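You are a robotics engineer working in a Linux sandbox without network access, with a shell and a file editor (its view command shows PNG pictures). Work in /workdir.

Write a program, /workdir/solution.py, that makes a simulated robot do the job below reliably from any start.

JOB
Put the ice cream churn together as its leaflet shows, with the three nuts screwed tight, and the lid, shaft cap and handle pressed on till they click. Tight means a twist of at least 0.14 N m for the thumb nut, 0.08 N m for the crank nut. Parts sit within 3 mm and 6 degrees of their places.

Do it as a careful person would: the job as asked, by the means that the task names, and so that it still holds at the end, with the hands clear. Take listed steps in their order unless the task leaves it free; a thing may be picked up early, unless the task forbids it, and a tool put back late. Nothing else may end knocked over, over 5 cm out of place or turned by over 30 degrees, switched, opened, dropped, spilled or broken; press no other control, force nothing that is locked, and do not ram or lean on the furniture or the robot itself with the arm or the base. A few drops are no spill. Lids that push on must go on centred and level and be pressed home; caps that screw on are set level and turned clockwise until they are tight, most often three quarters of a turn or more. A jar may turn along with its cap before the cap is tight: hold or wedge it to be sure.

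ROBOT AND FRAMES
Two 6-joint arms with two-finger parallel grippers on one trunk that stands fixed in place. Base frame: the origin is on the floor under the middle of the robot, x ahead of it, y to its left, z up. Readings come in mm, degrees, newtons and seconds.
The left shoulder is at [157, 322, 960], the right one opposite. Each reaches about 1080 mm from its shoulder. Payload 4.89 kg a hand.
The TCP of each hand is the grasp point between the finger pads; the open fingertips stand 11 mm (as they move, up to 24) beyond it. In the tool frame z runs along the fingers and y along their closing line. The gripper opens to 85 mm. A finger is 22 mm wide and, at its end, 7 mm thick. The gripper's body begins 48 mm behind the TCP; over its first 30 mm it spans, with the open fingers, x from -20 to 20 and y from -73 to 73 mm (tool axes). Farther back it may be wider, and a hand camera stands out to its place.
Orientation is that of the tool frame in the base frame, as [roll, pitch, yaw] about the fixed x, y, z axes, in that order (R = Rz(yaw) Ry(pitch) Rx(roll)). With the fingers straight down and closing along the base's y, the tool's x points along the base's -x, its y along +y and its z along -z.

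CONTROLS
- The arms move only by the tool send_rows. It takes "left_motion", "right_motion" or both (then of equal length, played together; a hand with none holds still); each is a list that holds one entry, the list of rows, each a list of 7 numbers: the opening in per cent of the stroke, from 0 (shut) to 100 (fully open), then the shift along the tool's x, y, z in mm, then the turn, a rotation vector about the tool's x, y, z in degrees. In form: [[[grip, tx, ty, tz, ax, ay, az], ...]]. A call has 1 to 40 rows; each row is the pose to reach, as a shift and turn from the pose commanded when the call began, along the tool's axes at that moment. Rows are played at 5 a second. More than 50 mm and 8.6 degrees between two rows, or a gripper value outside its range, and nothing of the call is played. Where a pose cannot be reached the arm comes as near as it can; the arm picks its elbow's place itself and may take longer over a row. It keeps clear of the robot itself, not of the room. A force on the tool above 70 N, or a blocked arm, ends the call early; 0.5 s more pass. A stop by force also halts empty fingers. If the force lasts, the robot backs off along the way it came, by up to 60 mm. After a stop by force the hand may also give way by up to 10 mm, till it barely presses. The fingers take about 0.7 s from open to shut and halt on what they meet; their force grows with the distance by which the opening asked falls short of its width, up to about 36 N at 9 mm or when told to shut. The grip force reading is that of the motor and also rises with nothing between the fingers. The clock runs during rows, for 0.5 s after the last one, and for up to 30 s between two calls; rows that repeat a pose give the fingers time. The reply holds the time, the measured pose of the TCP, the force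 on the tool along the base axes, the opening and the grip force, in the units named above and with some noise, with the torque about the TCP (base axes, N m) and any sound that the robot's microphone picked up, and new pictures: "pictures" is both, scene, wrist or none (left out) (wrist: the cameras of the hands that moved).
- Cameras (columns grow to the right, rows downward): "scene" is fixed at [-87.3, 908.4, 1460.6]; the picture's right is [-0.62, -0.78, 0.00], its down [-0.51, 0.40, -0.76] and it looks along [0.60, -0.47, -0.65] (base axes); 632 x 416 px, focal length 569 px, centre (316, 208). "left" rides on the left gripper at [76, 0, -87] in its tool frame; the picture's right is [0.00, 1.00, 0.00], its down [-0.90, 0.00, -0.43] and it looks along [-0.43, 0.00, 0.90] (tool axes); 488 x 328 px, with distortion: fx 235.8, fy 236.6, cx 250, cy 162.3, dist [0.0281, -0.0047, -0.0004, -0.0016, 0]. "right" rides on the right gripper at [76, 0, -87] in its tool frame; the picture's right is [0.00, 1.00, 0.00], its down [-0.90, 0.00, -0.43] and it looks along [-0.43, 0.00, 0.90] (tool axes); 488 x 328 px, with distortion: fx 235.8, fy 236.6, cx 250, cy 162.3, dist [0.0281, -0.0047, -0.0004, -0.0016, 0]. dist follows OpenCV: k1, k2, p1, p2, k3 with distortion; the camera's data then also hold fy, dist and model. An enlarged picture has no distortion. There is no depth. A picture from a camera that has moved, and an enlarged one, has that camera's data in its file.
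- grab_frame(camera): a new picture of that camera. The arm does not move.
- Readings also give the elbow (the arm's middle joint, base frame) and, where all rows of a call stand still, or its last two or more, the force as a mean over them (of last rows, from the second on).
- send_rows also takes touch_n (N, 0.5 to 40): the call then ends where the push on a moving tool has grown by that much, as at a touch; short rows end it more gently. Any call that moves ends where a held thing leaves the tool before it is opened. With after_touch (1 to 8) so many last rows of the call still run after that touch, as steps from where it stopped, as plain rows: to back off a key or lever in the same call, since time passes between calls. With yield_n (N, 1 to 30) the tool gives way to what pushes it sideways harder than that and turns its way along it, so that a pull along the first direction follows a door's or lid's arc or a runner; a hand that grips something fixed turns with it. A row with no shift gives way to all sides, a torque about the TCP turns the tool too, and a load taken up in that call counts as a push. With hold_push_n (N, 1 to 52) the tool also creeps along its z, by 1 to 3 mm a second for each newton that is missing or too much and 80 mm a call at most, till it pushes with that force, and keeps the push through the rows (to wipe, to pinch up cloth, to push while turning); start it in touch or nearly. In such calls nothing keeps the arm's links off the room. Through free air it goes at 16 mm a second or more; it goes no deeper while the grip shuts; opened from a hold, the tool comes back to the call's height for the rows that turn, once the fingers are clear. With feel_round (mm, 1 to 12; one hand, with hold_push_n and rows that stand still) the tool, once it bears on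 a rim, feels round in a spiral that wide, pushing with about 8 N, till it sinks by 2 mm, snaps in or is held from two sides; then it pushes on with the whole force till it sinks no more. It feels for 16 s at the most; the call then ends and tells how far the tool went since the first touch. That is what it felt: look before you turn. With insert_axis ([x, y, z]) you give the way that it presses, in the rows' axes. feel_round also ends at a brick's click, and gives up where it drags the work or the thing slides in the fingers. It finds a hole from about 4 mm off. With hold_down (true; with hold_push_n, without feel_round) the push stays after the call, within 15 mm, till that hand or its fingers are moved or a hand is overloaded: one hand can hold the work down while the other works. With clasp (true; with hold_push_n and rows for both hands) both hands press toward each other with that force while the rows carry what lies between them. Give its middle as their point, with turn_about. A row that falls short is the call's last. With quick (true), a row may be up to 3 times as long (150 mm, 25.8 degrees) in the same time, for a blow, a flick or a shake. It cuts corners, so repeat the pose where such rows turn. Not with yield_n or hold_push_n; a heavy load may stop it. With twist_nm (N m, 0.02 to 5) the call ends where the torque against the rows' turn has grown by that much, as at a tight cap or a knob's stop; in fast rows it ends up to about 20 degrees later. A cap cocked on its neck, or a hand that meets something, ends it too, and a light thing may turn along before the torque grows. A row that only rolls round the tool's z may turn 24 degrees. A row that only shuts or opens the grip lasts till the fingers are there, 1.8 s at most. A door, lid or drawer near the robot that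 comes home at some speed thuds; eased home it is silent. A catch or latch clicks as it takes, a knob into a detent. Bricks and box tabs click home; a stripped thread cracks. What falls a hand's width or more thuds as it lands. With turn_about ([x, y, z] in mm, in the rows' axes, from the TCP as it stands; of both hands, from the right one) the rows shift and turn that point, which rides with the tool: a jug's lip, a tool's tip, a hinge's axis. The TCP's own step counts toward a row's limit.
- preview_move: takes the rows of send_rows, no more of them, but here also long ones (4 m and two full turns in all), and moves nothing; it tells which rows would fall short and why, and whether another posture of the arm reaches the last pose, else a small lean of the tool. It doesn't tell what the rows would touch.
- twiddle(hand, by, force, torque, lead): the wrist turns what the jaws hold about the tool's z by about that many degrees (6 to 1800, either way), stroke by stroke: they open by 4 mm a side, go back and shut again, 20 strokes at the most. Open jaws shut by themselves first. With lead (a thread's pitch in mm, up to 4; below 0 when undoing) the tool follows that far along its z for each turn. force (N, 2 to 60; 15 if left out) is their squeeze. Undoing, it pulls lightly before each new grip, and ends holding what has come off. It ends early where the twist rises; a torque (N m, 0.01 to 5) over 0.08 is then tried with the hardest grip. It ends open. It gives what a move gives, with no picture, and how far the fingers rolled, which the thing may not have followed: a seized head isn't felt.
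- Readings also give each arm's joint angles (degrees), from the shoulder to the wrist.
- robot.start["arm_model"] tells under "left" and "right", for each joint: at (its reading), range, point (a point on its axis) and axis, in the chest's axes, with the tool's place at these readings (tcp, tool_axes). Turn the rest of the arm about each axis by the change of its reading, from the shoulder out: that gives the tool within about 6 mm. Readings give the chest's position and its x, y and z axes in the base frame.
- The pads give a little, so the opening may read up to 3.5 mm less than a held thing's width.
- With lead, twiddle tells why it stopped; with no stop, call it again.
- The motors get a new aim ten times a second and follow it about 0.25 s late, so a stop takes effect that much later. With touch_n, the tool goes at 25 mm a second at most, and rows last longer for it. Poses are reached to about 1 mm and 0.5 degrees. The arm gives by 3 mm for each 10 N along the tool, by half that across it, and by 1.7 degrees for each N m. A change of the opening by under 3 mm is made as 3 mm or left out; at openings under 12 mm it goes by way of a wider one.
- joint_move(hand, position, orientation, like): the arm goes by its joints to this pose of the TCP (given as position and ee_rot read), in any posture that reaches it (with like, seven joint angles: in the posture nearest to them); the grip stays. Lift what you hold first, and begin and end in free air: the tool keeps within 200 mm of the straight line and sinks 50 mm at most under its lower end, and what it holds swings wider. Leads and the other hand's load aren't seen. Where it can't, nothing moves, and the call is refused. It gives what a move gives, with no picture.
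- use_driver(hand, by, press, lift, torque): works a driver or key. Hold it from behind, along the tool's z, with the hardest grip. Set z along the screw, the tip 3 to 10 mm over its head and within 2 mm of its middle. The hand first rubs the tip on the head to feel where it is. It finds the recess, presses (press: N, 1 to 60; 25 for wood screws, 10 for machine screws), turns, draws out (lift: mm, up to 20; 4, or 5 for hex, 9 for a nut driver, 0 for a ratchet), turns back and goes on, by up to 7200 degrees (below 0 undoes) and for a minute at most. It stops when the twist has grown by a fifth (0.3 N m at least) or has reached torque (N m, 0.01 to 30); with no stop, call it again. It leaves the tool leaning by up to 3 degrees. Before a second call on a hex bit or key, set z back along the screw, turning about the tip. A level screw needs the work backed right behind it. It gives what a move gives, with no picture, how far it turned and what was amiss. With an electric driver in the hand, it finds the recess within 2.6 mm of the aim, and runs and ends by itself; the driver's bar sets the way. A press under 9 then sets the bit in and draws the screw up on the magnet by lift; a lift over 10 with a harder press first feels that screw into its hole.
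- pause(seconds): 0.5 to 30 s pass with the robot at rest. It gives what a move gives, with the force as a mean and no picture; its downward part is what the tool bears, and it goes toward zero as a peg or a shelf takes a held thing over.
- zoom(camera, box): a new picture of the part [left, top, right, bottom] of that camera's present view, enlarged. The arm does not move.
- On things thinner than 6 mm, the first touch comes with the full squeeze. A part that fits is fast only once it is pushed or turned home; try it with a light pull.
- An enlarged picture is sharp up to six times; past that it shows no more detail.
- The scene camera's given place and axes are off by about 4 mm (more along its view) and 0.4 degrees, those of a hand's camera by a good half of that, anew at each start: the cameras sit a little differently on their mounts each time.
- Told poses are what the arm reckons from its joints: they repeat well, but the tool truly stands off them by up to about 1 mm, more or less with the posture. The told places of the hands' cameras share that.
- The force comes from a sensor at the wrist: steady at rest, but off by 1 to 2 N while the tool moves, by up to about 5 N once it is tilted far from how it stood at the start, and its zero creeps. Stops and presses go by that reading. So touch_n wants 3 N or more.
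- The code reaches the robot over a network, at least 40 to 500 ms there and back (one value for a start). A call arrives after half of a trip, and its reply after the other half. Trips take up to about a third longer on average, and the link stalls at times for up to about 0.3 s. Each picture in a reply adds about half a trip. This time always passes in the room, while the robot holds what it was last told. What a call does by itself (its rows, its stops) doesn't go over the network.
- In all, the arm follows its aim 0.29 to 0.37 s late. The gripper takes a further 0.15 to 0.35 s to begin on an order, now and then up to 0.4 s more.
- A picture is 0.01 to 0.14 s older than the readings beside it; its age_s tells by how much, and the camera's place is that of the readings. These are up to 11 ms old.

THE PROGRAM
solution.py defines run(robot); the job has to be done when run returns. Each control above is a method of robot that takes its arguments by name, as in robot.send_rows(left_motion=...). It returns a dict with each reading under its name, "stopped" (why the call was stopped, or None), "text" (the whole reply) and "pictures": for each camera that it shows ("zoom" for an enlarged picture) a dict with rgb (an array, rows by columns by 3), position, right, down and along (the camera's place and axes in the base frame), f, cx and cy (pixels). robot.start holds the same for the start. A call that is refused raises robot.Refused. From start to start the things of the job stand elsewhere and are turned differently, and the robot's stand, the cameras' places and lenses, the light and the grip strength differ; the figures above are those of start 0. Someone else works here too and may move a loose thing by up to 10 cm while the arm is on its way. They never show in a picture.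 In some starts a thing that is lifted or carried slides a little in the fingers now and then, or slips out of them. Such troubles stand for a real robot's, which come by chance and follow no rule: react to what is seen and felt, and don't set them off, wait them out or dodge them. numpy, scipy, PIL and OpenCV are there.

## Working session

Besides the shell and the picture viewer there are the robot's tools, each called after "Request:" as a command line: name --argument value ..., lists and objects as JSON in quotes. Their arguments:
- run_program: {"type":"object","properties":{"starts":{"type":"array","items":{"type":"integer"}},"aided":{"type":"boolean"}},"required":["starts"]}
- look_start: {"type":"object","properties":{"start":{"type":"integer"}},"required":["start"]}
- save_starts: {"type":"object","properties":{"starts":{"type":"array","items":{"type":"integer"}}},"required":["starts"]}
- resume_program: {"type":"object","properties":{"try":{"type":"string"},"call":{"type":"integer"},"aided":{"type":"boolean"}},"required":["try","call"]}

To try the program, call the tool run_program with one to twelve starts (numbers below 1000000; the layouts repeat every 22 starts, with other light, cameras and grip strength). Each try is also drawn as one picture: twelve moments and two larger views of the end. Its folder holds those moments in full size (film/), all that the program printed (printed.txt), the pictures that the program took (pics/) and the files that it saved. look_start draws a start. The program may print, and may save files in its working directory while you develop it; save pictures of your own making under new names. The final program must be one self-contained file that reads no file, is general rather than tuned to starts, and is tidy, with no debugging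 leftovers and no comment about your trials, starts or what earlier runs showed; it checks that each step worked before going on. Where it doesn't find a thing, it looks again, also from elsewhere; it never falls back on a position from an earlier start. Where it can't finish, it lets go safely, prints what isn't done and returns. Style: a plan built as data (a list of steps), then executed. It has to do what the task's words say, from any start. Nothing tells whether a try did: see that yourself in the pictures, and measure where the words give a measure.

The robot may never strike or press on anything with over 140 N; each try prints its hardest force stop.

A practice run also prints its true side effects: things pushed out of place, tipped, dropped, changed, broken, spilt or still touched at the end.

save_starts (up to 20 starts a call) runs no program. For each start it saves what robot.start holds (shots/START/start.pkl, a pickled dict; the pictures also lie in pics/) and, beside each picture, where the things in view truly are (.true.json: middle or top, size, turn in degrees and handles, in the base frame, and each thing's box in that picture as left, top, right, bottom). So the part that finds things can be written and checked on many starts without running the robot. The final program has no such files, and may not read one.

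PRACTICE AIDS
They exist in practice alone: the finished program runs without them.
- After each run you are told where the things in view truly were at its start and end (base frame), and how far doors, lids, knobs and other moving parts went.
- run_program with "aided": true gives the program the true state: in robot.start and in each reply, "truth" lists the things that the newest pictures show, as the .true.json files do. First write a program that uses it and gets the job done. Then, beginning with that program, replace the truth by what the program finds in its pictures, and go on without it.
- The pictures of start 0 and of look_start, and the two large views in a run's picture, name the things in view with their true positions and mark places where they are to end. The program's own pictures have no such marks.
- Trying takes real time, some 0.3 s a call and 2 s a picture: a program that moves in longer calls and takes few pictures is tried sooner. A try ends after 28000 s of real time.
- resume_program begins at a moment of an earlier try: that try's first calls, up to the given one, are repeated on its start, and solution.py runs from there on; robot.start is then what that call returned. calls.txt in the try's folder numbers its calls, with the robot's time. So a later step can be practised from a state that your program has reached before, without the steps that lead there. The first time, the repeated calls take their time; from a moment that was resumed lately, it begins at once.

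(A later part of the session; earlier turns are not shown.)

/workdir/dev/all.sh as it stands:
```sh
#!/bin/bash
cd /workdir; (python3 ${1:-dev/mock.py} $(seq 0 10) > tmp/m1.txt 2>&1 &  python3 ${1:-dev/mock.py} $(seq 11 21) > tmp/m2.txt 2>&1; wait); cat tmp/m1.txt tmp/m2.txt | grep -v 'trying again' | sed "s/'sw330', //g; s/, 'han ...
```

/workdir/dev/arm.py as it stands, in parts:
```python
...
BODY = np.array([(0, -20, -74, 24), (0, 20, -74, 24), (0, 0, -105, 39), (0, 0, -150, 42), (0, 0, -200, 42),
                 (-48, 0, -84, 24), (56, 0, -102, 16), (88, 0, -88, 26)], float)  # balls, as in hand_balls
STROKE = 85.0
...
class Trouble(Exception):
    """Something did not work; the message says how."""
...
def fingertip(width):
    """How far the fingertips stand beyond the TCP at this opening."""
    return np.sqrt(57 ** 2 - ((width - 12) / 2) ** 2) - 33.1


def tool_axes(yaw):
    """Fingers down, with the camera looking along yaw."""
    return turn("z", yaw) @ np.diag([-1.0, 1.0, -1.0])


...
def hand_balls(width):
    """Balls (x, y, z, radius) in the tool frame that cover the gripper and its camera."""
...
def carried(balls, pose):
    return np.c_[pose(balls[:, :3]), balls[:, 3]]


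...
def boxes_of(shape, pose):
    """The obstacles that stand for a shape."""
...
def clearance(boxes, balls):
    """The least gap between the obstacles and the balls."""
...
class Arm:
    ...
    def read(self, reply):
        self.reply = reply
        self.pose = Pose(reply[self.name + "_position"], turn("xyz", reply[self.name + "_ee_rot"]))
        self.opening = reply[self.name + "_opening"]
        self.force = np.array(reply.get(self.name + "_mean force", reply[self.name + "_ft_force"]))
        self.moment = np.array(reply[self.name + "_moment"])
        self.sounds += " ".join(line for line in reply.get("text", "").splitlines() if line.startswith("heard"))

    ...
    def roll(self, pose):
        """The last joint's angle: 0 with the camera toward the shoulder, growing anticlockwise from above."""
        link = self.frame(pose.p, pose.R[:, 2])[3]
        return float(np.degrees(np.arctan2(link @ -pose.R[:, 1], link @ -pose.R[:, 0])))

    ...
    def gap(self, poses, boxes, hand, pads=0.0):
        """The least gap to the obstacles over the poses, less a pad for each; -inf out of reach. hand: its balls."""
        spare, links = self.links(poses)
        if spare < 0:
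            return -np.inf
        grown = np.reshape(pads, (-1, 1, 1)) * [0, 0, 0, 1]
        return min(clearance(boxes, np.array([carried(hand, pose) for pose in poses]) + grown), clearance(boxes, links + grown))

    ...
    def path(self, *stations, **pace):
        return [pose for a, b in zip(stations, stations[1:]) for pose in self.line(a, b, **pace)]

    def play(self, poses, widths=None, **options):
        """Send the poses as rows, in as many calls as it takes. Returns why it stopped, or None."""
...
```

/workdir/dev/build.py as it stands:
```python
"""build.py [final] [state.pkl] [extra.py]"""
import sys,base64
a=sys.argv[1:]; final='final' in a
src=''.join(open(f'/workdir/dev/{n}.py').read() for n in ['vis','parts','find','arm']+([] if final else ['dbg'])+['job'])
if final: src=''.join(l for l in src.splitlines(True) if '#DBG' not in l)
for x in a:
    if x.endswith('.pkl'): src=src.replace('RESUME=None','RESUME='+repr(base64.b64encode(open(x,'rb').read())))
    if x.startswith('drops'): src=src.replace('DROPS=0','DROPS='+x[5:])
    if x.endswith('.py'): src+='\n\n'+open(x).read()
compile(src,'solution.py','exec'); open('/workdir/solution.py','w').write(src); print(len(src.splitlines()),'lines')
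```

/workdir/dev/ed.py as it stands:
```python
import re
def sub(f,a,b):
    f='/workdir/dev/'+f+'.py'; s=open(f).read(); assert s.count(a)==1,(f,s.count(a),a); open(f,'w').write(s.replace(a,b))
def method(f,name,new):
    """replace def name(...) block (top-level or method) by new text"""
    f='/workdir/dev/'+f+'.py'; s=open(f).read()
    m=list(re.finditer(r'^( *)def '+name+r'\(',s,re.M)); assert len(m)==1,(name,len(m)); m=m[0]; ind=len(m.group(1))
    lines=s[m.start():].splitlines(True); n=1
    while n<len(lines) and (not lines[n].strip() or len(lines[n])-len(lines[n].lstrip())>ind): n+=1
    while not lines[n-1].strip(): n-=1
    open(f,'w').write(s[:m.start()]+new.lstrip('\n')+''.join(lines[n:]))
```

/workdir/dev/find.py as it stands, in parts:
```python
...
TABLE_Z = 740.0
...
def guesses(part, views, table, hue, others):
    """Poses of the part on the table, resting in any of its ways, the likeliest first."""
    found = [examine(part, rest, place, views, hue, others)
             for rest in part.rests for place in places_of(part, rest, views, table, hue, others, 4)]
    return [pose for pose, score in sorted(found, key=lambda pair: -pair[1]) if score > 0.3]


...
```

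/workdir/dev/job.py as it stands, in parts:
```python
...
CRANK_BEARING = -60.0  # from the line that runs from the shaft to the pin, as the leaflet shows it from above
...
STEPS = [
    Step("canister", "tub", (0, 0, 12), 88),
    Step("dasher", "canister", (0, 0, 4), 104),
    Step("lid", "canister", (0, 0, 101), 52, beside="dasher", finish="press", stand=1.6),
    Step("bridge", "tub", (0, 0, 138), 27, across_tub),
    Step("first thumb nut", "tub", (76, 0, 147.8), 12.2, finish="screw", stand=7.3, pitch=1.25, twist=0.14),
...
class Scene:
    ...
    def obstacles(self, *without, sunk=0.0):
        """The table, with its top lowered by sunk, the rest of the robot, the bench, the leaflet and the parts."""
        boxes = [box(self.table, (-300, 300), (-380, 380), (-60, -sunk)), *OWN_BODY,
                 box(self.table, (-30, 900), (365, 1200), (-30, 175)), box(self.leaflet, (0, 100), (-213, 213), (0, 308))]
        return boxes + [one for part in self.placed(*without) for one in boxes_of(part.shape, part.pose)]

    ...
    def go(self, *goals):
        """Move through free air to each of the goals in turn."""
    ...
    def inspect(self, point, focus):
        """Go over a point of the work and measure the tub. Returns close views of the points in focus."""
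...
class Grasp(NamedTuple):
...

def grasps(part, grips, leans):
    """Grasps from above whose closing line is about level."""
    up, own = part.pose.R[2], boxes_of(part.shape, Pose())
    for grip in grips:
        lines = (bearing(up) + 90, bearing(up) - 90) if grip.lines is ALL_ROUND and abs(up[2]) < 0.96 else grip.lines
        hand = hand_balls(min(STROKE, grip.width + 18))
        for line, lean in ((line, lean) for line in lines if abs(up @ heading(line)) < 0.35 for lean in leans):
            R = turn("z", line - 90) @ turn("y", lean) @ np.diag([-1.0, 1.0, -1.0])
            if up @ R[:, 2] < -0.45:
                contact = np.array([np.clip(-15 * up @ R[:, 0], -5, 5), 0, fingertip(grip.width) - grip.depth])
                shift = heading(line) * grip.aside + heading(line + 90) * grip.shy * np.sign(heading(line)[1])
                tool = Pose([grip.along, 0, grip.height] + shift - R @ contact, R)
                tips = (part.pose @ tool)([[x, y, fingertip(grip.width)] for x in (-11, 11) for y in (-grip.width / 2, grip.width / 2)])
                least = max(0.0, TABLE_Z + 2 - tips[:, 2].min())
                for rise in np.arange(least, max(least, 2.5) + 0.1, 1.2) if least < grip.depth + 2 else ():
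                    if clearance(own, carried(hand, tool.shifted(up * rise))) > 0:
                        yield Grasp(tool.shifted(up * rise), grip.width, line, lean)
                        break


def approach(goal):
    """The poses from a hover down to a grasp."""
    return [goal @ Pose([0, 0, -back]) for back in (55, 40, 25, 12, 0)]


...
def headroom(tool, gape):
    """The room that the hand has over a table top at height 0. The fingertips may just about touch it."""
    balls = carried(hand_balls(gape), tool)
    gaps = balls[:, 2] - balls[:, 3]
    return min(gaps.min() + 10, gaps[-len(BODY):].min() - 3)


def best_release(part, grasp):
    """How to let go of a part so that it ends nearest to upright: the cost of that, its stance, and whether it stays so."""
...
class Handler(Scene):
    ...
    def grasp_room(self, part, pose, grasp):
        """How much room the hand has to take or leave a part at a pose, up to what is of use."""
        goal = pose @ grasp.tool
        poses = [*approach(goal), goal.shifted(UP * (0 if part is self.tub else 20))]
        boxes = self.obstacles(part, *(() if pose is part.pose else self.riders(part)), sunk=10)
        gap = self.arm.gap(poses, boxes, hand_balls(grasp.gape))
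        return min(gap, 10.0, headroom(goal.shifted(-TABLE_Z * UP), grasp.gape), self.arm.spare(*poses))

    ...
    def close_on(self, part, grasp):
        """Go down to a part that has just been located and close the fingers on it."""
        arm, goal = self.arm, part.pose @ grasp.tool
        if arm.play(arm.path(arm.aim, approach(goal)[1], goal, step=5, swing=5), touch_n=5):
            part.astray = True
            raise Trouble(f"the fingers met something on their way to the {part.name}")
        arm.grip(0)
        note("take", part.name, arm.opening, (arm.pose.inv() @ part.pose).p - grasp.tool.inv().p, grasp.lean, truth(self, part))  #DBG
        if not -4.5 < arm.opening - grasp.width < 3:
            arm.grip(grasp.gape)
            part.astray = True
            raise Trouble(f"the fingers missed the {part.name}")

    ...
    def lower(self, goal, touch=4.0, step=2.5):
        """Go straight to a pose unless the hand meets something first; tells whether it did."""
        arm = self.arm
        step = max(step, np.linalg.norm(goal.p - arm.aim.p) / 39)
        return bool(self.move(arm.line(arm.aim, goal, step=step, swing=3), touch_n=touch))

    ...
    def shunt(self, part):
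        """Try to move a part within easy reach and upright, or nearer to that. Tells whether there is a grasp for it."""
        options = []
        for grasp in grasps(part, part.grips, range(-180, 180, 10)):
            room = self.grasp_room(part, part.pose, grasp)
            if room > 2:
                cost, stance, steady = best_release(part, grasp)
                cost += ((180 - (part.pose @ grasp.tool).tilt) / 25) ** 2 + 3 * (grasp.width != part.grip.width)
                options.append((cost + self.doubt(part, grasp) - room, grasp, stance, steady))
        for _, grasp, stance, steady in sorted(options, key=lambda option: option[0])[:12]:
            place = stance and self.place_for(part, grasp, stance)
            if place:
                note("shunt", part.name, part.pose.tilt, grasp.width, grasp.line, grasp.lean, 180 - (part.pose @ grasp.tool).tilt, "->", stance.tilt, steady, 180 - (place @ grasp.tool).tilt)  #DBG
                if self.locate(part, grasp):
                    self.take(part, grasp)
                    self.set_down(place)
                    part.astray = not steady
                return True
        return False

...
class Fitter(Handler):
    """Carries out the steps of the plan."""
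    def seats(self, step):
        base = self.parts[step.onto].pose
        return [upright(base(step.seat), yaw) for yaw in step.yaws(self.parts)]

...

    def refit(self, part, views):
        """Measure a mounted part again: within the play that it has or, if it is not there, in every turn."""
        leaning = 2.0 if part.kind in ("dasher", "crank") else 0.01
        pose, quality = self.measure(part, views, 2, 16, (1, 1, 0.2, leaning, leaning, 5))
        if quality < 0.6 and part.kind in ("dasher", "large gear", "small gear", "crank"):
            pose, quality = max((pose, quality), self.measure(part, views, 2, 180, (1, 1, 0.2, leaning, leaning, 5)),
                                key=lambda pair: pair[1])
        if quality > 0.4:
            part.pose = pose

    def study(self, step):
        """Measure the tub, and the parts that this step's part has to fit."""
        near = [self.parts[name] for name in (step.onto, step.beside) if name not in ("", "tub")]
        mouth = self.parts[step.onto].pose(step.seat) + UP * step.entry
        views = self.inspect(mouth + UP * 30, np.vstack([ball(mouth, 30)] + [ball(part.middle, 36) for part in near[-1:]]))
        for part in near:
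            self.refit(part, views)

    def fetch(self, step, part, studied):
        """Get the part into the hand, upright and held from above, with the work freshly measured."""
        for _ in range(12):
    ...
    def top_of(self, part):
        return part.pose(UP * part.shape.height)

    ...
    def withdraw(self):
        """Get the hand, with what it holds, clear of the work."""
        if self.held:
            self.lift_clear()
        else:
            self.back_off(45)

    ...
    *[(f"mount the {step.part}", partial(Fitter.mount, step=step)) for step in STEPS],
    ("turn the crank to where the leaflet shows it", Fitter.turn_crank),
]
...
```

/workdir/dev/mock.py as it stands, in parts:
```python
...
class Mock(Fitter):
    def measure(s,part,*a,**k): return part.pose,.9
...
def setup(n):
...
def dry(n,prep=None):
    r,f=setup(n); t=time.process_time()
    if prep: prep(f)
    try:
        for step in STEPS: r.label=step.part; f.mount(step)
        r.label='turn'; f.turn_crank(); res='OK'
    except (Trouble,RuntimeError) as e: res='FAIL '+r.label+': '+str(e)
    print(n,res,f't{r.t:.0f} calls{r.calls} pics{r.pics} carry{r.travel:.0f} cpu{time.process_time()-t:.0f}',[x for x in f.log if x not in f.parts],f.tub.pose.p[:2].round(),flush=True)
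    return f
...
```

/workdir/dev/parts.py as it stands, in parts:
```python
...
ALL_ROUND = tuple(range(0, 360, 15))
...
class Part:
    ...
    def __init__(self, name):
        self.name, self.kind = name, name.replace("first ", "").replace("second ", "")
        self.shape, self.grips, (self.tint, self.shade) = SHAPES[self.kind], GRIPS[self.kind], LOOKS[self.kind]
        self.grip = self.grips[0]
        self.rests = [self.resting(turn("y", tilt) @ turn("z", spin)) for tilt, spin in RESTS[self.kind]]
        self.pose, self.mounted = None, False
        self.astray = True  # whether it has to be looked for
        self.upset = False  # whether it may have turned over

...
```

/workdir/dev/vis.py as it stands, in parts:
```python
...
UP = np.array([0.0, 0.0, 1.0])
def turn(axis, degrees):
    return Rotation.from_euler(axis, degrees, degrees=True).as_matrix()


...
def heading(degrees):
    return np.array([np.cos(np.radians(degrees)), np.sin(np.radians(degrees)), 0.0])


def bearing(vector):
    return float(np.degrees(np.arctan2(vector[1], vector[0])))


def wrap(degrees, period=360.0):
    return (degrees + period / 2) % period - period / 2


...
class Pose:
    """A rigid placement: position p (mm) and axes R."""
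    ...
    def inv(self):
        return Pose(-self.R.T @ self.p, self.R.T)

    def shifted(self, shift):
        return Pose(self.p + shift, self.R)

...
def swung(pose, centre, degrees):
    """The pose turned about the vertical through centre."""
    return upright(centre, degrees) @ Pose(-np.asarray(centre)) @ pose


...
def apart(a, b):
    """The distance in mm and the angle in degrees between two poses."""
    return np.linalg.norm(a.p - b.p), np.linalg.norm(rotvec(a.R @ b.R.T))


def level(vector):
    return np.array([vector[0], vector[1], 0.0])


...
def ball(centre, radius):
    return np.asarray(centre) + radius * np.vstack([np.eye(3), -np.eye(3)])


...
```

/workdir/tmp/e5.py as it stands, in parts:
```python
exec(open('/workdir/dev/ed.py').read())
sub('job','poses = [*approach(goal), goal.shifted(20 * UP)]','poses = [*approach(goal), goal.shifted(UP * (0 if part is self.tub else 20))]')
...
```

View /workdir/tmp/a.png

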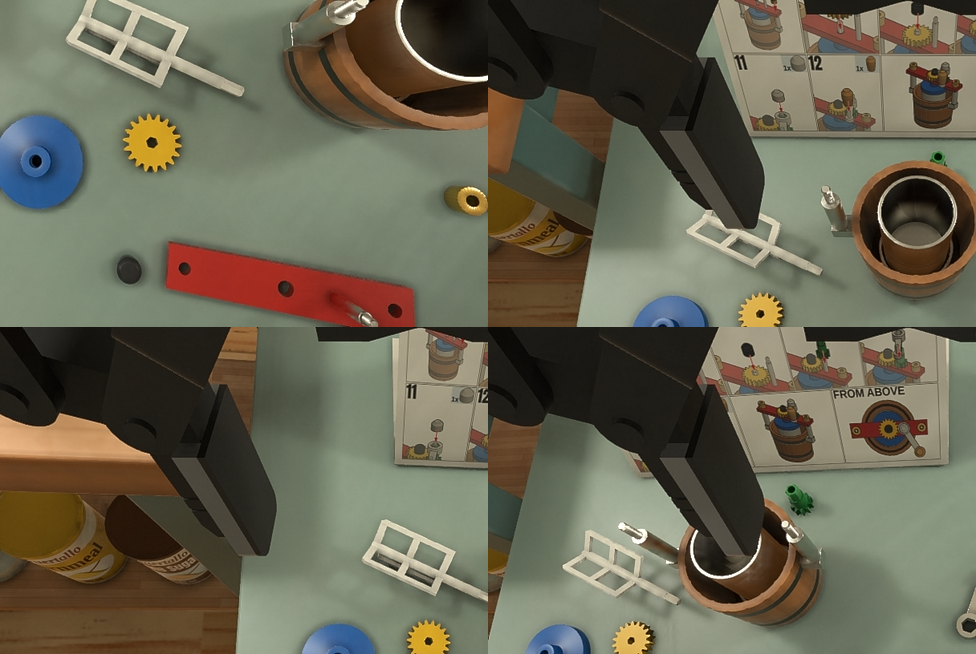

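```bash
cd /workdir; cat > tmp/e.py <<'EOF'
exec(open('/workdir/dev/ed.py').read())
sub('find','if score > 0.3]','if score > 0.2]')
method('job','grasps','''
def grasps(part, grips, leans):
    """Grasps from above whose closing line is about level."""
    up, own = part.pose.R[2], boxes_of(part.shape, Pose())
    for grip in grips:
        lines = (bearing(up) + 90, bearing(up) - 90) if grip.lines is ALL_ROUND and abs(up[2]) < 0.96 else grip.lines
        widths = (grip.width + 3, min(STROKE, grip.width + 18))
        hand = np.vstack([hand_balls(width) for width in widths])
        tips = [[x, side * (width / 2 + 7), fingertip(width)] for width in widths for x in (-11, 11) for side in (-1, 1)]
        for line, lean in ((line, lean) for line in lines if abs(up @ heading(line)) < 0.35 for lean in leans):
            R = turn("z", line - 90) @ turn("y", lean) @ np.diag([-1.0, 1.0, -1.0])
            if up @ R[:, 2] < -0.45:
                contact = np.array([np.clip(-15 * up @ R[:, 0], -5, 5), 0, fingertip(grip.width) - grip.depth])
                shift = heading(line) * grip.aside + heading(line + 90) * grip.shy * np.sign(heading(line)[1])
                tool = Pose([grip.along, 0, grip.height] + shift - R @ contact, R)
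                least = max(0.0, TABLE_Z + 2 - (part.pose @ tool)(tips)[:, 2].min())
                for rise in np.arange(least, max(least, 2.5) + 0.1, 1.2) if least < grip.depth + 2 else ():
                    if clearance(own, carried(hand, tool.shifted(up * rise))) > 0:
                        yield Grasp(tool.shifted(up * rise), grip.width, line, lean)
                        break
''')
sub('job','''        if arm.play(arm.path(arm.aim, approach(goal)[1], goal, step=5, swing=5), touch_n=5):
''','''        if arm.play(arm.path(arm.aim, approach(goal)[1], goal, step=5, swing=5), touch_n=5) and apart(arm.pose, goal)[0] > 2:
''')
method('job','refit','''
    def refit(self, part, views):
        """Measure a mounted part again: within the play that it has or, if it is not there, in every turn."""
        leaning = 2.0 if part.kind in ("dasher", "crank") else 0.01
        spread = (1, 1, 0.2, leaning, leaning, 5)
        pose, quality = self.measure(part, views, 2, 16, spread)
        if quality < 0.6 and part.kind in ("dasher", "large gear", "small gear", "crank"):
            if part.kind == "crank":
                views = self.inspect(self.top_of(part) + UP * 40, ball(self.top_of(part), 85))
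            pose, quality = max((pose, quality), self.measure(part, views, 2, 180, spread), key=lambda pair: pair[1])
        if quality > 0.4:
            part.pose = pose
''')
sub('job','''        for part in near:
            self.refit(part, views)
''','''        for part in near:
            self.refit(part, views)
        if step.onto == "crank":
            self.turn_crank(180, 50)
''')
method('job','turn_crank','''
    def turn_crank(self, aim, within):
        """Lead the crank, by its handle or else by the bare peg, till it points this way from the bridge's line."""
        arm, crank, handle, bridge = self.arm, self.parts["crank"], self.parts["handle"], self.parts["bridge"]
        movers, width = ([crank, handle], handle.grip.width) if handle.mounted else ([crank], 8.0)
        for attempt in range(5):
            axis, by = crank.pose.p, wrap(bridge.pose.yaw + aim - crank.pose.yaw)
            if abs(by) < within:
                return
            if attempt == 4:
                raise Trouble("the crank does not follow the hand")
            slack, gape = 3.0, width + 9
            angles = np.linspace(0, by + np.sign(by) * np.degrees(slack / 2 / 66), int(abs(by) / 4.5) + 2)
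            top = (handle.pose(UP * 20) if handle.mounted else crank.pose([66, 0, 16])) + UP * fingertip(width)
            ways = [[swung(Pose(top, tool_axes(crank.pose.yaw + flip)), axis, angle) for angle in angles] for flip in (0, 180)]
            way = max(ways, key=lambda way: (np.abs(np.diff([arm.roll(pose) for pose in way])).max() < 30) * 100
                      + max(-99, arm.gap(way, self.obstacles(*movers), hand_balls(gape))))
            self.spread(gape)
            self.go(way[0].shifted(35 * UP))
            if not self.lower(way[0], step=4):
                arm.grip(width + slack)
                arm.play(way[1:], touch_n=6)
                arm.grip(gape)
            turned = wrap(arm.pose.yaw - way[0].yaw)
            for part in (*movers, self.parts["small gear"]):
                part.pose = swung(part.pose, axis, turned)
            self.withdraw()
            views = self.inspect(crank.pose([66, 0, 76]), ball(crank.middle, 60))
            seat = crank.pose.inv() @ movers[-1].pose
            self.refit(crank, views)
            movers[-1].pose = crank.pose @ seat
''')
sub('job','''("turn the crank to where the leaflet shows it", Fitter.turn_crank),''','''("turn the crank to where the leaflet shows it", partial(Fitter.turn_crank, aim=CRANK_BEARING, within=3)),''')
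EOF
python3 tmp/e.py; cat dev/mock.py | head -100
```

```text
"""dry run of the plan with perfect vision: python3 dev/mock.py starts..."""
import sys
exec(open('/workdir/dev/tools.py').read())
VERB='v' in sys.argv
def note(*a):
    if VERB: print('>>',*map(_f_,a))
def log(*a): pass
def show(*a): pass
def colour_match(*a): return 1.0
def fit(shape,pose,*a,**k): return pose,.9
class V:
    def __init__(s): s.blockers=[]; s.tool=Pose()
class Robot:
    class Refused(Exception): pass
    def __init__(s,n):
        s.start=pickle.load(open(f'/workdir/shots/{n}/start.pkl','rb')); s.t=0; s.calls=0; s.pics=0
        s.pose={h:Pose(s.start[h+'_position'],turn('xyz',s.start[h+'_ee_rot'])) for h in('left','right')}
        s.open=85.; s.floor=-1; s.between=0; s.twist=None; s.mz=0; s.text=''; s.fz=0; s.travel=0
    def reply(s,stopped=None):
        r={'stopped':stopped,'text':s.text,'time_s':s.t}
        for h,p in s.pose.items():
            r.update({h+'_position':p.p,h+'_ee_rot':Rotation.from_matrix(p.R).as_euler('xyz',degrees=True),h+'_opening':s.open,h+'_ft_force':[0,0,s.fz],h+'_moment':[0,0,s.mz]})
        return r
    def pause(s,seconds): s.t+=seconds+.3; s.calls+=1; return s.reply()
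    def send_rows(s,left_motion=None,right_motion=None,quick=False,touch_n=None,twist_nm=None,**k):
        h='left' if left_motion else 'right'; rows=(left_motion or right_motion)[0]; base=s.pose[h]; last=base; s.calls+=1; s.t+=.8
        assert 0<len(rows)<=40
        ps=[base@Pose(r[1:4],from_rotvec(r[4:])) for r in rows]
        for a,b in zip([base]+ps,ps):
            d,an=apart(a,b); rv=rotvec(a.R.T@b.R); m=3 if quick else 1
            lim=8.6*m if np.hypot(*rv[:2])>.05 or d>.5 else max(24,8.6*m)
            assert d<=50*m and an<=lim,('row too long',d,an,quick)
        for r,p in zip(rows,ps):
            d,_=apart(last,p); s.t+=max(.2,d/25 if touch_n else 0)
            if h=='left':
                if s.f.arm.spare(p)<-3: print('   out of reach',s.f.arm.spare(p),p.p,s.label)
                if s.f.held: s.travel+=d
                s.open=max(r[0]*.85,s.between)
                if touch_n and p.p[2]<s.floor:
                    s.pose[h]=Pose([*p.p[:2],s.floor],p.R); return s.reply('touch row\'s line')
                if not touch_n and p.p[2]<s.floor-8: s.text='heard: snap'
                if s.twist is not None and r[0]==0:
                    s.twist-=max(0,-wrap(p.yaw-last.yaw))
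                    if s.twist<0:
                        s.mz=.3 if not twist_nm else 0
                        if twist_nm: s.pose[h]=p; return s.reply('twist')
            s.pose[h]=last=p
        r=s.reply(); s.text=''; return r
class Mock(Fitter):
    def measure(s,part,*a,**k): return part.pose,.9
    def check_hold(s): s.arm.robot.pics+=1
    def hunt(s,part): raise RuntimeError('hunt '+part.name)
    def close_on(s,part,g):
        r=s.arm.robot; r.between=g.width-1; tool=g.tool; s.log.append(part.name+(f'/{180-(part.pose@tool).tilt:.0f}' if (part.pose@tool).tilt<179 else '')+('*' if g.width!=part.grip.width else ''))
        super().close_on(part,g)
        if part is s.tub: r.between=0; s.log.append('DRAG from %s'%s.tub.pose.p.round())
    def let_go(s,slack): super().let_go(slack); s.arm.robot.between=0; s.arm.robot.floor=-1
    def set_down(s,place): s.arm.robot.floor=(place@s.hold.inv()).p[2]; super().set_down(place)
    def insert(s,step,seat):
        s.arm.robot.floor=(seat@s.hold.inv()).p[2]+step.stand; super().insert(step,seat); s.parts[step.part].pose=seat.shifted(UP*step.stand)
    def press(s,step,part):
        s.arm.robot.floor=s.top_of(part)[2]+fingertip(12); super().press(step,part); s.arm.robot.floor=-1
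    def screw(s,step,part):
        r=s.arm.robot; r.between=part.grip.width; r.twist=step.stand/step.pitch*360; super().screw(step,part); r.twist=None; r.between=0; r.mz=0
    def sweep(s,*a): w=super().sweep(*a); s.log.append(f'sw{w[1]-w[0]}'); return w
    def take_stock(s,*a): raise RuntimeError('trouble')
    def offset(s,step,part):
        part.pose=Pose(s.seats(step)[0].p,part.pose.R); return super().offset(step,part)
def look(s,points): s.robot.pics+=1; return V()
Arm.look=look
def setup(n):
    r=Robot(n); f=Mock(r); r.f=f; f.log=[]; r.label=''
    L=pickle.load(open('/workdir/tmp/leaf.pkl','rb'))[n%22]; f.table=Pose(*L[:2]); f.leaflet=Pose(*L[2:])
    seen={}
    for c in('scene','left','right'):
        d=json.load(open(f'/workdir/shots/{n}/pics/000_{c}.true.json'))
        for t in d['things']: seen[t['name'],tuple(t['centre'])]=t
    for t in seen.values():
        name,pose=truth_pose(t)
        if name=='thumb nut': name='second thumb nut' if f.parts['first thumb nut'].pose else 'first thumb nut'
        if name in f.parts: f.parts[name].pose,f.parts[name].astray=pose,False
    for p in f.parts.values():
        if p.pose is None:
            p.pose=f.table@upright([0,0,0]); p.pose=upright(f.spots(p,f.table.p,.02)[3])@p.rests[0]; p.astray=False; f.log.append('(no '+p.name+')')
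    f.arm.play(f.arm.line(f.arm.aim,f.raised(Pose(f.table([-200,0,300]),tool_axes(f.table.yaw)),180)))
    return r,f
def dry(n,prep=None):
    r,f=setup(n); t=time.process_time()
    if prep: prep(f)
    try:
        for step in STEPS: r.label=step.part; f.mount(step)
        r.label='turn'; f.turn_crank(); res='OK'
    except (Trouble,RuntimeError) as e: res='FAIL '+r.label+': '+str(e)
    print(n,res,f't{r.t:.0f} calls{r.calls} pics{r.pics} carry{r.travel:.0f} cpu{time.process_time()-t:.0f}',[x for x in f.log if x not in f.parts],f.tub.pose.p[:2].round(),flush=True)
    return f
if sys.argv[0].endswith('mock.py'):
    for n in sys.argv[1:]:
        if n.isdigit(): dry(int(n))
```

```bash
cd /workdir; sed -i "s/f.turn_crank(); res/f.turn_crank(CRANK_BEARING,3); res/" dev/mock.py; sed -i "s/^def fit(shape,pose,\*a,\*\*k): return pose,.9/&\ndef right_way_up(part,pose,views): return pose/" dev/mock.py; (time timeout 570 dev/all.sh) 2>&1 | tail -30
```

```text
real	9m30.013s
user	0m0.003s
sys	0m0.008s
```

```bash
cd /workdir; sleep 60; ps aux | grep mock | head; cat tmp/m1.txt tmp/m2.txt | sed "s/'sw330', //g; s/, 'handle.42'//" | cut -c1-200
```

```text
agent     4607  0.0  0.0   4320  2684 ?        S    09:51   0:00 grep mock
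0 OK t701 calls347 pics152 carry9469 cpu44 ['first thumb nut/30', 'sw135'] [596. 285.]
1 OK t697 calls357 pics156 carry8692 cpu47 ['lid/20', 'first thumb nut/20', 'sw130'] [646. -77.]
2 OK t686 calls348 pics152 carry8980 cpu42 ['canister/40', 'sw130'] [637. -73.]
3 OK t668 calls339 pics148 carry8027 cpu43 ['sw130'] [695.  30.]
4 OK t688 calls348 pics152 carry9099 cpu47 ['canister/30', 'sw130'] [649.   5.]
5 OK t713 calls357 pics156 carry9432 cpu47 ['canister/10', 'dasher/20', 'sw130'] [775.  55.]
6 OK t665 calls339 pics148 carry7618 cpu47 ['sw130'] [599. 501.]
7 OK t726 calls367 pics160 carry9255 cpu59 ['dasher/20', 'sw130', 'crank/10*', 'crank nut/10'] [676.  -8.]
8 OK t665 calls339 pics148 carry8601 cpu52 ['sw130'] [607. 535.]
9 FAIL handle: hunt handle t675 calls336 pics143 carry10062 cpu49 ['canister/10', 'dasher/50', 'sw130', 'shaft cap/20', 'handle/32'] [762.  37.]
11 FAIL handle: hunt handle t660 calls327 pics139 carry8238 cpu38 ['dasher/20', 'sw130', 'shaft cap/10', 'handle/22'] [706.  63.]
12 OK t700 calls357 pics156 carry7912 cpu44 ['sw130', 'large gear/10', 'shaft cap/30'] [724.  82.]
13 FAIL handle: hunt handle t637 calls326 pics138 carry5597 cpu41 ['dasher/10', 'sw130', 'crank nut/20', 'handle/22'] [683.  47.]
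14 OK t683 calls348 pics152 carry7613 cpu43 ['sw130', 'shaft cap/10'] [586. 435.]
15 OK t762 calls386 pics170 carry9805 cpu51 ['DRAG from [807.  16. 740.]', 'canister/10', 'dasher/30', 'lid/10', 'sw130', 'crank nut/20'] [730.  -5.]
16 OK t681 calls348 pics152 carry8441 cpu43 ['sw130', 'large gear/20'] [638. 485.]
17 OK t703 calls340 pics148 carry9247 cpu38 ['sw135'] [630. 576.]
18 OK t706 calls357 pics156 carry8902 cpu55 ['sw130', 'second thumb nut/20', 'crank/30'] [702.  26.]
19 OK t680 calls348 pics152 carry8329 cpu53 ['sw130', 'large gear/20'] [621. -88.]
20 OK t692 calls348 pics152 carry8038 cpu53 ['dasher/10', 'sw130'] [708. -33.]
```

```bash
cd /workdir; cat > tmp/t2.py <<'EOF'
import sys
exec(open('/workdir/dev/mock.py').read())
for n in (9,11,13,0,3):
    r,f=setup(n); part=f.parts['handle']
    for st in STEPS[:-1]: p=f.parts[st.part]; p.pose,p.mounted=f.seats(st)[0],True
    options=[]
    for grasp in grasps(part, part.grips, range(-180, 180, 10)):
        room = f.grasp_room(part, part.pose, grasp)
        cost, stance, steady = best_release(part, grasp)
        print(n,round(grasp.line),grasp.lean,round(180-(part.pose @ grasp.tool).tilt),'room',round(room,1),'cost',round(cost,1),stance and round(stance.tilt),steady, grasp.tool.p.round(1))
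EOF
python3 tmp/t2.py | head -70
```

```text
9 270 20 62 room -40.4 cost 0.6 0 True [-10.    0.   37.8]
9 270 30 52 room -25.1 cost 1.4 0 True [-12.1   0.   35.9]
9 270 40 42 room -18.0 cost 2.6 0 True [-13.8   0.   33.6]
9 270 50 32 room -5.6 cost 4.0 0 True [-15.1   0.   31.1]
9 270 60 22 room 0.2 cost 10.7 8 False [-15.9   0.   28.4]
9 270 70 12 room 8.3 cost 12.3 16 False [-15.6   0.   27.4]
9 270 80 2 room 10.0 cost 14.1 20 False [-15.3   0.   27.2]
9 270 90 8 room 10.0 cost 32.9 82 True [-15.5   0.   27.1]
9 270 100 18 room 10.0 cost 33.3 82 True [-16.    0.   26.9]
9 270 110 28 room 10.0 cost 34.1 82 True [-16.2   0.   24.4]
9 270 120 38 room 10.0 cost 35.1 82 True [-15.9   0.   21.6]
9 270 130 48 room 10.0 cost 36.5 82 True [-15.1   0.   18.9]
9 270 140 58 room 2.5 cost 43.1 88 False [-13.8   0.   16.4]
9 90 -140 58 room -31.3 cost 43.4 100 False [-13.8   0.   16.4]
9 90 -130 48 room -8.1 cost 41.6 88 False [-15.1   0.   18.9]
9 90 -120 38 room 10.0 cost 35.1 82 True [-15.9   0.   21.6]
9 90 -110 28 room 10.0 cost 34.1 82 True [-16.2   0.   24.4]
9 90 -100 18 room 10.0 cost 33.3 82 True [-16.    0.   26.9]
9 90 -90 8 room 10.0 cost 32.9 82 True [-15.5   0.   27.1]
9 90 -80 2 room 10.0 cost 32.8 82 True [-15.3   0.   27.2]
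9 90 -70 12 room 10.0 cost 33.0 82 True [-15.6   0.   27.4]
9 90 -60 22 room 10.0 cost 10.8 16 False [-15.9   0.   28.4]
9 90 -50 32 room 10.0 cost 9.2 8 False [-15.1   0.   31.1]
9 90 -40 42 room -17.1 cost 2.6 0 True [-13.8   0.   33.6]
9 90 -30 52 room -24.8 cost 1.4 0 True [-12.1   0.   35.9]
9 90 -20 62 room -37.0 cost 0.6 0 True [-10.    0.   37.8]
11 270 20 62 room -inf cost 0.6 0 True [-10.    0.   37.8]
11 270 30 52 room -27.8 cost 1.4 0 True [-12.1   0.   35.9]
11 270 40 42 room -23.6 cost 2.6 0 True [-13.8   0.   33.6]
11 270 50 32 room -4.8 cost 4.0 0 True [-15.1   0.   31.1]
11 270 60 22 room -7.4 cost 10.7 8 False [-15.9   0.   28.4]
11 270 70 12 room -7.0 cost 12.3 16 False [-15.6   0.   27.4]
11 270 80 2 room 7.9 cost 14.1 20 False [-15.3   0.   27.2]
11 270 90 8 room 10.0 cost 32.9 82 True [-15.5   0.   27.1]
11 270 100 18 room 10.0 cost 33.3 82 True [-16.    0.   26.9]
11 270 110 28 room 10.0 cost 34.1 82 True [-16.2   0.   24.4]
11 270 120 38 room 10.0 cost 35.1 82 True [-15.9   0.   21.6]
11 270 130 48 room 10.0 cost 36.5 82 True [-15.1   0.   18.9]
11 270 140 58 room -2.4 cost 43.1 88 False [-13.8   0.   16.4]
11 90 -140 58 room -31.3 cost 43.4 100 False [-13.8   0.   16.4]
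11 90 -130 48 room -8.1 cost 41.6 88 False [-15.1   0.   18.9]
11 90 -120 38 room 10.0 cost 35.1 82 True [-15.9   0.   21.6]
11 90 -110 28 room 10.0 cost 34.1 82 True [-16.2   0.   24.4]
11 90 -100 18 room 10.0 cost 33.3 82 True [-16.    0.   26.9]
11 90 -90 8 room 10.0 cost 32.9 82 True [-15.5   0.   27.1]
11 90 -80 2 room 10.0 cost 32.8 82 True [-15.3   0.   27.2]
11 90 -70 12 room 10.0 cost 33.0 82 True [-15.6   0.   27.4]
11 90 -60 22 room 6.2 cost 10.8 16 False [-15.9   0.   28.4]
11 90 -50 32 room -4.8 cost 9.2 8 False [-15.1   0.   31.1]
11 90 -40 42 room -23.6 cost 2.6 0 True [-13.8   0.   33.6]
11 90 -30 52 room -27.8 cost 1.4 0 True [-12.1   0.   35.9]
11 90 -20 62 room -inf cost 0.6 0 True [-10.    0.   37.8]
13 270 20 62 room -inf cost 0.6 0 True [-10.    0.   37.8]
13 270 30 52 room -inf cost 1.4 0 True [-12.1   0.   35.9]
13 270 40 42 room -inf cost 2.6 0 True [-13.8   0.   33.6]
13 270 50 32 room -inf cost 4.0 0 True [-15.1   0.   31.1]
13 270 60 22 room 10.0 cost 10.7 8 False [-15.9   0.   28.4]
13 270 70 12 room 10.0 cost 12.3 16 False [-15.6   0.   27.4]
13 270 80 2 room 10.0 cost 14.1 20 False [-15.3   0.   27.2]
13 270 90 8 room 10.0 cost 32.9 82 True [-15.5   0.   27.1]
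13 270 100 18 room 10.0 cost 33.3 82 True [-16.    0.   26.9]
13 270 110 28 room 10.0 cost 34.1 82 True [-16.2   0.   24.4]
13 270 120 38 room 10.0 cost 35.1 82 True [-15.9   0.   21.6]
13 270 130 48 room 10.0 cost 36.5 82 True [-15.1   0.   18.9]
13 270 140 58 room 2.5 cost 43.1 88 False [-13.8   0.   16.4]
13 90 -140 58 room -31.3 cost 43.4 100 False [-13.8   0.   16.4]
13 90 -130 48 room -8.1 cost 41.6 88 False [-15.1   0.   18.9]
13 90 -120 38 room 10.0 cost 35.1 82 True [-15.9   0.   21.6]
13 90 -110 28 room 10.0 cost 34.1 82 True [-16.2   0.   24.4]
13 90 -100 18 room 10.0 cost 33.3 82 True [-16.    0.   26.9]
```

```bash
cd /workdir; cat > tmp/t2.py <<'EOF'
import sys
exec(open('/workdir/dev/mock.py').read())
r,f=setup(9); part=f.parts['handle']
for grasp in grasps(part, part.grips, range(-180, 180, 5)):
    if abs(grasp.lean)<75:
        b=carried(hand_balls(grasp.gape),grasp.tool); g=b[:,2]-b[:,3]
        print(round(grasp.line),grasp.lean,round(headroom(grasp.tool,grasp.gape),1),g[:-len(BODY)].min().round(1),g[-len(BODY):].round(1))
EOF
python3 tmp/t2.py | head -70; grep -n "def shunt" -A32 tmp/job_v5.py | cut -c1-170; grep -h "shunt handle" runs/02[0-4]*/moves.txt | cut -c1-100 | head -20
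```

```text
270 20 24.0 14.0 [ 83.4  83.4  97.5 136.8 183.8  76.3 136.8 124.6]
270 25 23.0 13.0 [ 80.   80.   93.1 130.9 176.2  68.8 137.  127.9]
270 30 22.0 12.0 [ 76.   76.   87.8 123.8 167.1  60.6 136.2 130.1]
270 35 21.2 11.2 [ 71.4  71.4  81.8 115.7 156.6  52.1 134.5 131.4]
270 40 20.4 10.4 [ 66.3  66.3  75.1 106.5 144.8  43.1 131.8 131.6]
270 45 19.8 9.8 [ 60.7  60.7  67.6  96.5 131.8  33.9 128.1 130.9]
270 50 19.2 9.2 [ 54.7  54.7  59.6  85.5 117.7  24.3 123.6 129.1]
270 55 11.6 8.8 [ 48.2  48.2  51.   73.8 102.5  14.6 118.2 126.3]
270 60 1.8 8.4 [ 41.4  41.4  41.9  61.4  86.4   4.8 111.9 122.6]
270 65 -7.4 8.8 [ 34.8  34.8  32.9  49.   70.1  -4.4 105.4 118.5]
270 70 -16.0 9.9 [ 28.7  28.7  24.3  36.7  53.8 -13.   98.9 114.2]
90 -70 -54.2 9.9 [ 28.7  28.7  24.3  36.7  53.8  77.2  -6.4 -51.2]
90 -65 -44.0 8.8 [ 34.8  34.8  32.9  49.   70.1  82.6   3.9 -41. ]
90 -60 -32.8 8.4 [ 41.4  41.4  41.9  61.4  86.4  88.   14.9 -29.8]
90 -55 -20.8 8.8 [ 48.2  48.2  51.   73.8 102.5  93.3  26.4 -17.8]
90 -50 -8.7 9.2 [ 54.7  54.7  59.6  85.5 117.7  97.9  37.8  -5.7]
90 -45 3.4 9.8 [ 60.7  60.7  67.6  96.5 131.8 101.7  48.9   6.4]
90 -40 15.5 10.4 [ 66.3  66.3  75.1 106.5 144.8 104.8  59.8  18.5]
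90 -35 21.2 11.2 [ 71.4  71.4  81.8 115.7 156.6 107.1  70.2  30.4]
90 -30 22.0 12.0 [ 76.   76.   87.8 123.8 167.1 108.6  80.2  42.1]
90 -25 23.0 13.0 [ 80.   80.   93.1 130.9 176.2 109.3  89.7  53.5]
90 -20 24.0 14.0 [ 83.4  83.4  97.5 136.8 183.8 109.2  98.5  64.4]
603:    def shunt(self, part):
604-        """Try to move a part within easy reach and upright, or nearer to that. Tells whether there is a grasp for it."""
605-        options = []
606-        for grasp in grasps(part, part.grips, range(-180, 180, 10)):
607-            room = self.grasp_room(part, part.pose, grasp)
608-            for tip, rest, fall in releases(part.shape, grasp.line, grasp.lean) if room > 2 else ():
609-                lean = max(180 - (part.pose @ grasp.tool).tilt, abs(wrap(tip + grasp.lean)))
610-                spare_grip = grasp.width != part.grip.width
611-                options.append((room - lean / 6 - abs(rest) / 5 - fall / 4 - 3 * spare_grip - 8 * (tip != rest), grasp, tip, rest))
612-        for _, grasp, tip, rest in sorted(options, key=lambda option: -option[0])[:12]:
613-            place = self.place_for(part, grasp, part.resting(tipped(grasp.line, tip)))
614-            if place:
615-                note("shunt", part.name, part.pose.tilt, grasp.width, grasp.line, grasp.lean, tip, rest)  #DBG
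616-                if self.locate(part, grasp):
617-                    self.take(part, grasp)
618-                    self.set_down(place)
619-                    part.astray = tip != rest
620-                return True
621-        return False
622-
623-    def tub_reach(self, pose):
624-        """The reach to spare over the posts and the middle of a tub that stands so."""
625-        tops = pose([[-76, 0, 216], [76, 0, 216], [0, 0, 282]])
626-        return self.arm.spare(*[Pose(top, tool_axes(bearing(self.arm.base - top))) for top in tops])
627-
628-    def tub_place(self, crowding):
629-        """A place near the tub's that is within reach and leaves room round the crowding parts, or None."""
630-        tub, boxes = self.tub, self.obstacles(self.tub, *self.riders(self.tub))[1:]
631-        columns = np.vstack([carried(part.shape.balls[::4], part.pose) for part in crowding]) * [1, 1, 0, 0] + [0, 0, TABLE_Z + 85, 0]
632-
633-        def rim_gap(point):
634-            return clearance(boxes, np.array([[*(point + UP * z), 58 + z / 20] for z in (10, 70)]))
635-
>> shunt handle 81.30 26 -270.00 -40 0 0
>> shunt handle 81.30 26 -270.00 -40 0 0
>> shunt handle 81.30 26 -90.00 80 -82 -82
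>> shunt handle 82.00 26 -90.00 50 0 0
>> shunt handle 81.30 26 90.00 -40 0 0
>> shunt handle 81.30 26 270.00 80 -82 -82
>> shunt handle 82.00 26 90.00 -40 0 0
>> shunt handle 81.30 26 90.00 -40 41.30 -> 0.00 True 40.00
>> shunt handle 88.41 26 -266.30 -40 48.41 -> 0.00 True 40.00
>> shunt handle 81.30 26 -270.00 -40 41.30 -> 0.00 True 40.00
>> shunt handle 0.00 26 0 0 0.00 -> 0.00 True 0.00
>> shunt handle 0.00 26 300 0 0.00 -> 0.00 True 0.00
>> shunt handle 0.00 26 0 0 0.00 -> 0.00 True 0.00
>> shunt handle 0.00 26 300 0 0.00 -> 0.00 True 0.00
>> shunt handle 0.00 26 0 0 0.00 -> 0.00 True 0.00
>> shunt handle 0.00 26 300 0 0.00 -> 0.00 True 0.00
>> shunt handle 0.00 26 0 0 0.00 -> 0.00 True 0.00
>> shunt handle 0.00 26 300 0 0.00 -> 0.00 True 0.00
>> shunt handle 0.00 26 0 0 0.00 -> 0.00 True 0.00
>> shunt handle 0.00 26 300 0 0.00 -> 0.00 True 0.00
```

```bash
cd /workdir; grep -h "shunt" runs/024*/moves.txt | cut -c1-100 | grep False; cat > tmp/e.py <<'EOF'
exec(open('/workdir/dev/ed.py').read())
sub('job','''                cost += ((180 - (part.pose @ grasp.tool).tilt) / 25) ** 2 + 3 * (grasp.width != part.grip.width)
''','''                cost += ((180 - (part.pose @ grasp.tool).tilt) / 25) ** 2 + 3 * (grasp.width != part.grip.width)
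                cost += 0 if steady or part.upset else 30
''')
sub('job','''                    part.astray = not steady
''','''                    part.astray, part.upset = not steady, part.upset or stance.tilt > 1
''')
sub('parts','''# whether it may have turned over''','''# whether it has fallen or been left lying, so that it may have to be turned over''')
EOF
python3 tmp/e.py; (python3 dev/mock.py 9 11 21 > tmp/m1.txt 2>&1 & python3 dev/mock.py 13 10 > tmp/m2.txt 2>&1; wait); cat tmp/m1.txt tmp/m2.txt | sed "s/'sw330', //g" | cut -c1-200
```

```text
>> shunt shaft cap 85.62 19.90 -83.86 60 25.62 -> 12.00 False 48.00
>> shunt crank 170.25 13.80 270 -120 50.25 -> 68.00 False 52.00
>> shunt crank nut 85.59 21.90 -88.98 100 14.41 -> 48.00 False 52.00
>> shunt large gear 89.90 48.70 70 -60 30.81 -> 20.00 False 40.00
>> shunt crank nut 90.00 21.90 -87.23 50 40.00 -> 8.00 False 42.00
>> shunt first thumb nut 90.00 20.50 195.00 70 20.00 -> 20.00 False 50.00
>> shunt shaft cap 90.00 19.90 -90.00 -40 50.00 -> 4.00 False 36.00
>> shunt small gear 101.38 15 90 -50 54.03 -> 4.00 False 46.00
>> shunt small gear 101.28 18.90 72.05 -50 51.28 -> 8.00 False 42.00
>> shunt small gear 101.21 15 90 -80 27.66 -> 32.00 False 48.00
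>> shunt small gear 101.37 18.90 252.04 70 31.37 -> 16.00 False 54.00
>> shunt small gear 101.34 18.90 71.94 -80 21.34 -> 36.00 False 44.00
>> shunt small gear 101.34 15 270 90 21.12 -> 36.00 False 54.00
9 OK t747 calls375 pics164 carry10932 cpu60 ['canister/10', 'dasher/50', 'sw130', 'shaft cap/20', 'handle/2', 'handle/42'] [762.  37.]
11 OK t732 calls366 pics160 carry9008 cpu57 ['dasher/20', 'sw130', 'shaft cap/10', 'handle/2', 'handle/42'] [706.  63.]
21 OK t679 calls348 pics152 carry7024 cpu54 ['dasher/10', 'sw130', 'handle/42'] [708.  44.]
13 OK t705 calls365 pics159 carry6093 cpu56 ['dasher/10', 'sw130', 'crank nut/20', 'handle/2', 'handle/42'] [683.  47.]
10 OK t692 calls348 pics152 carry9953 cpu59 ['sw130', 'small gear/30', 'handle/42'] [662.  57.]
```

```bash
cd /workdir; python3 dev/build.py
```

```text
2291 lines
```

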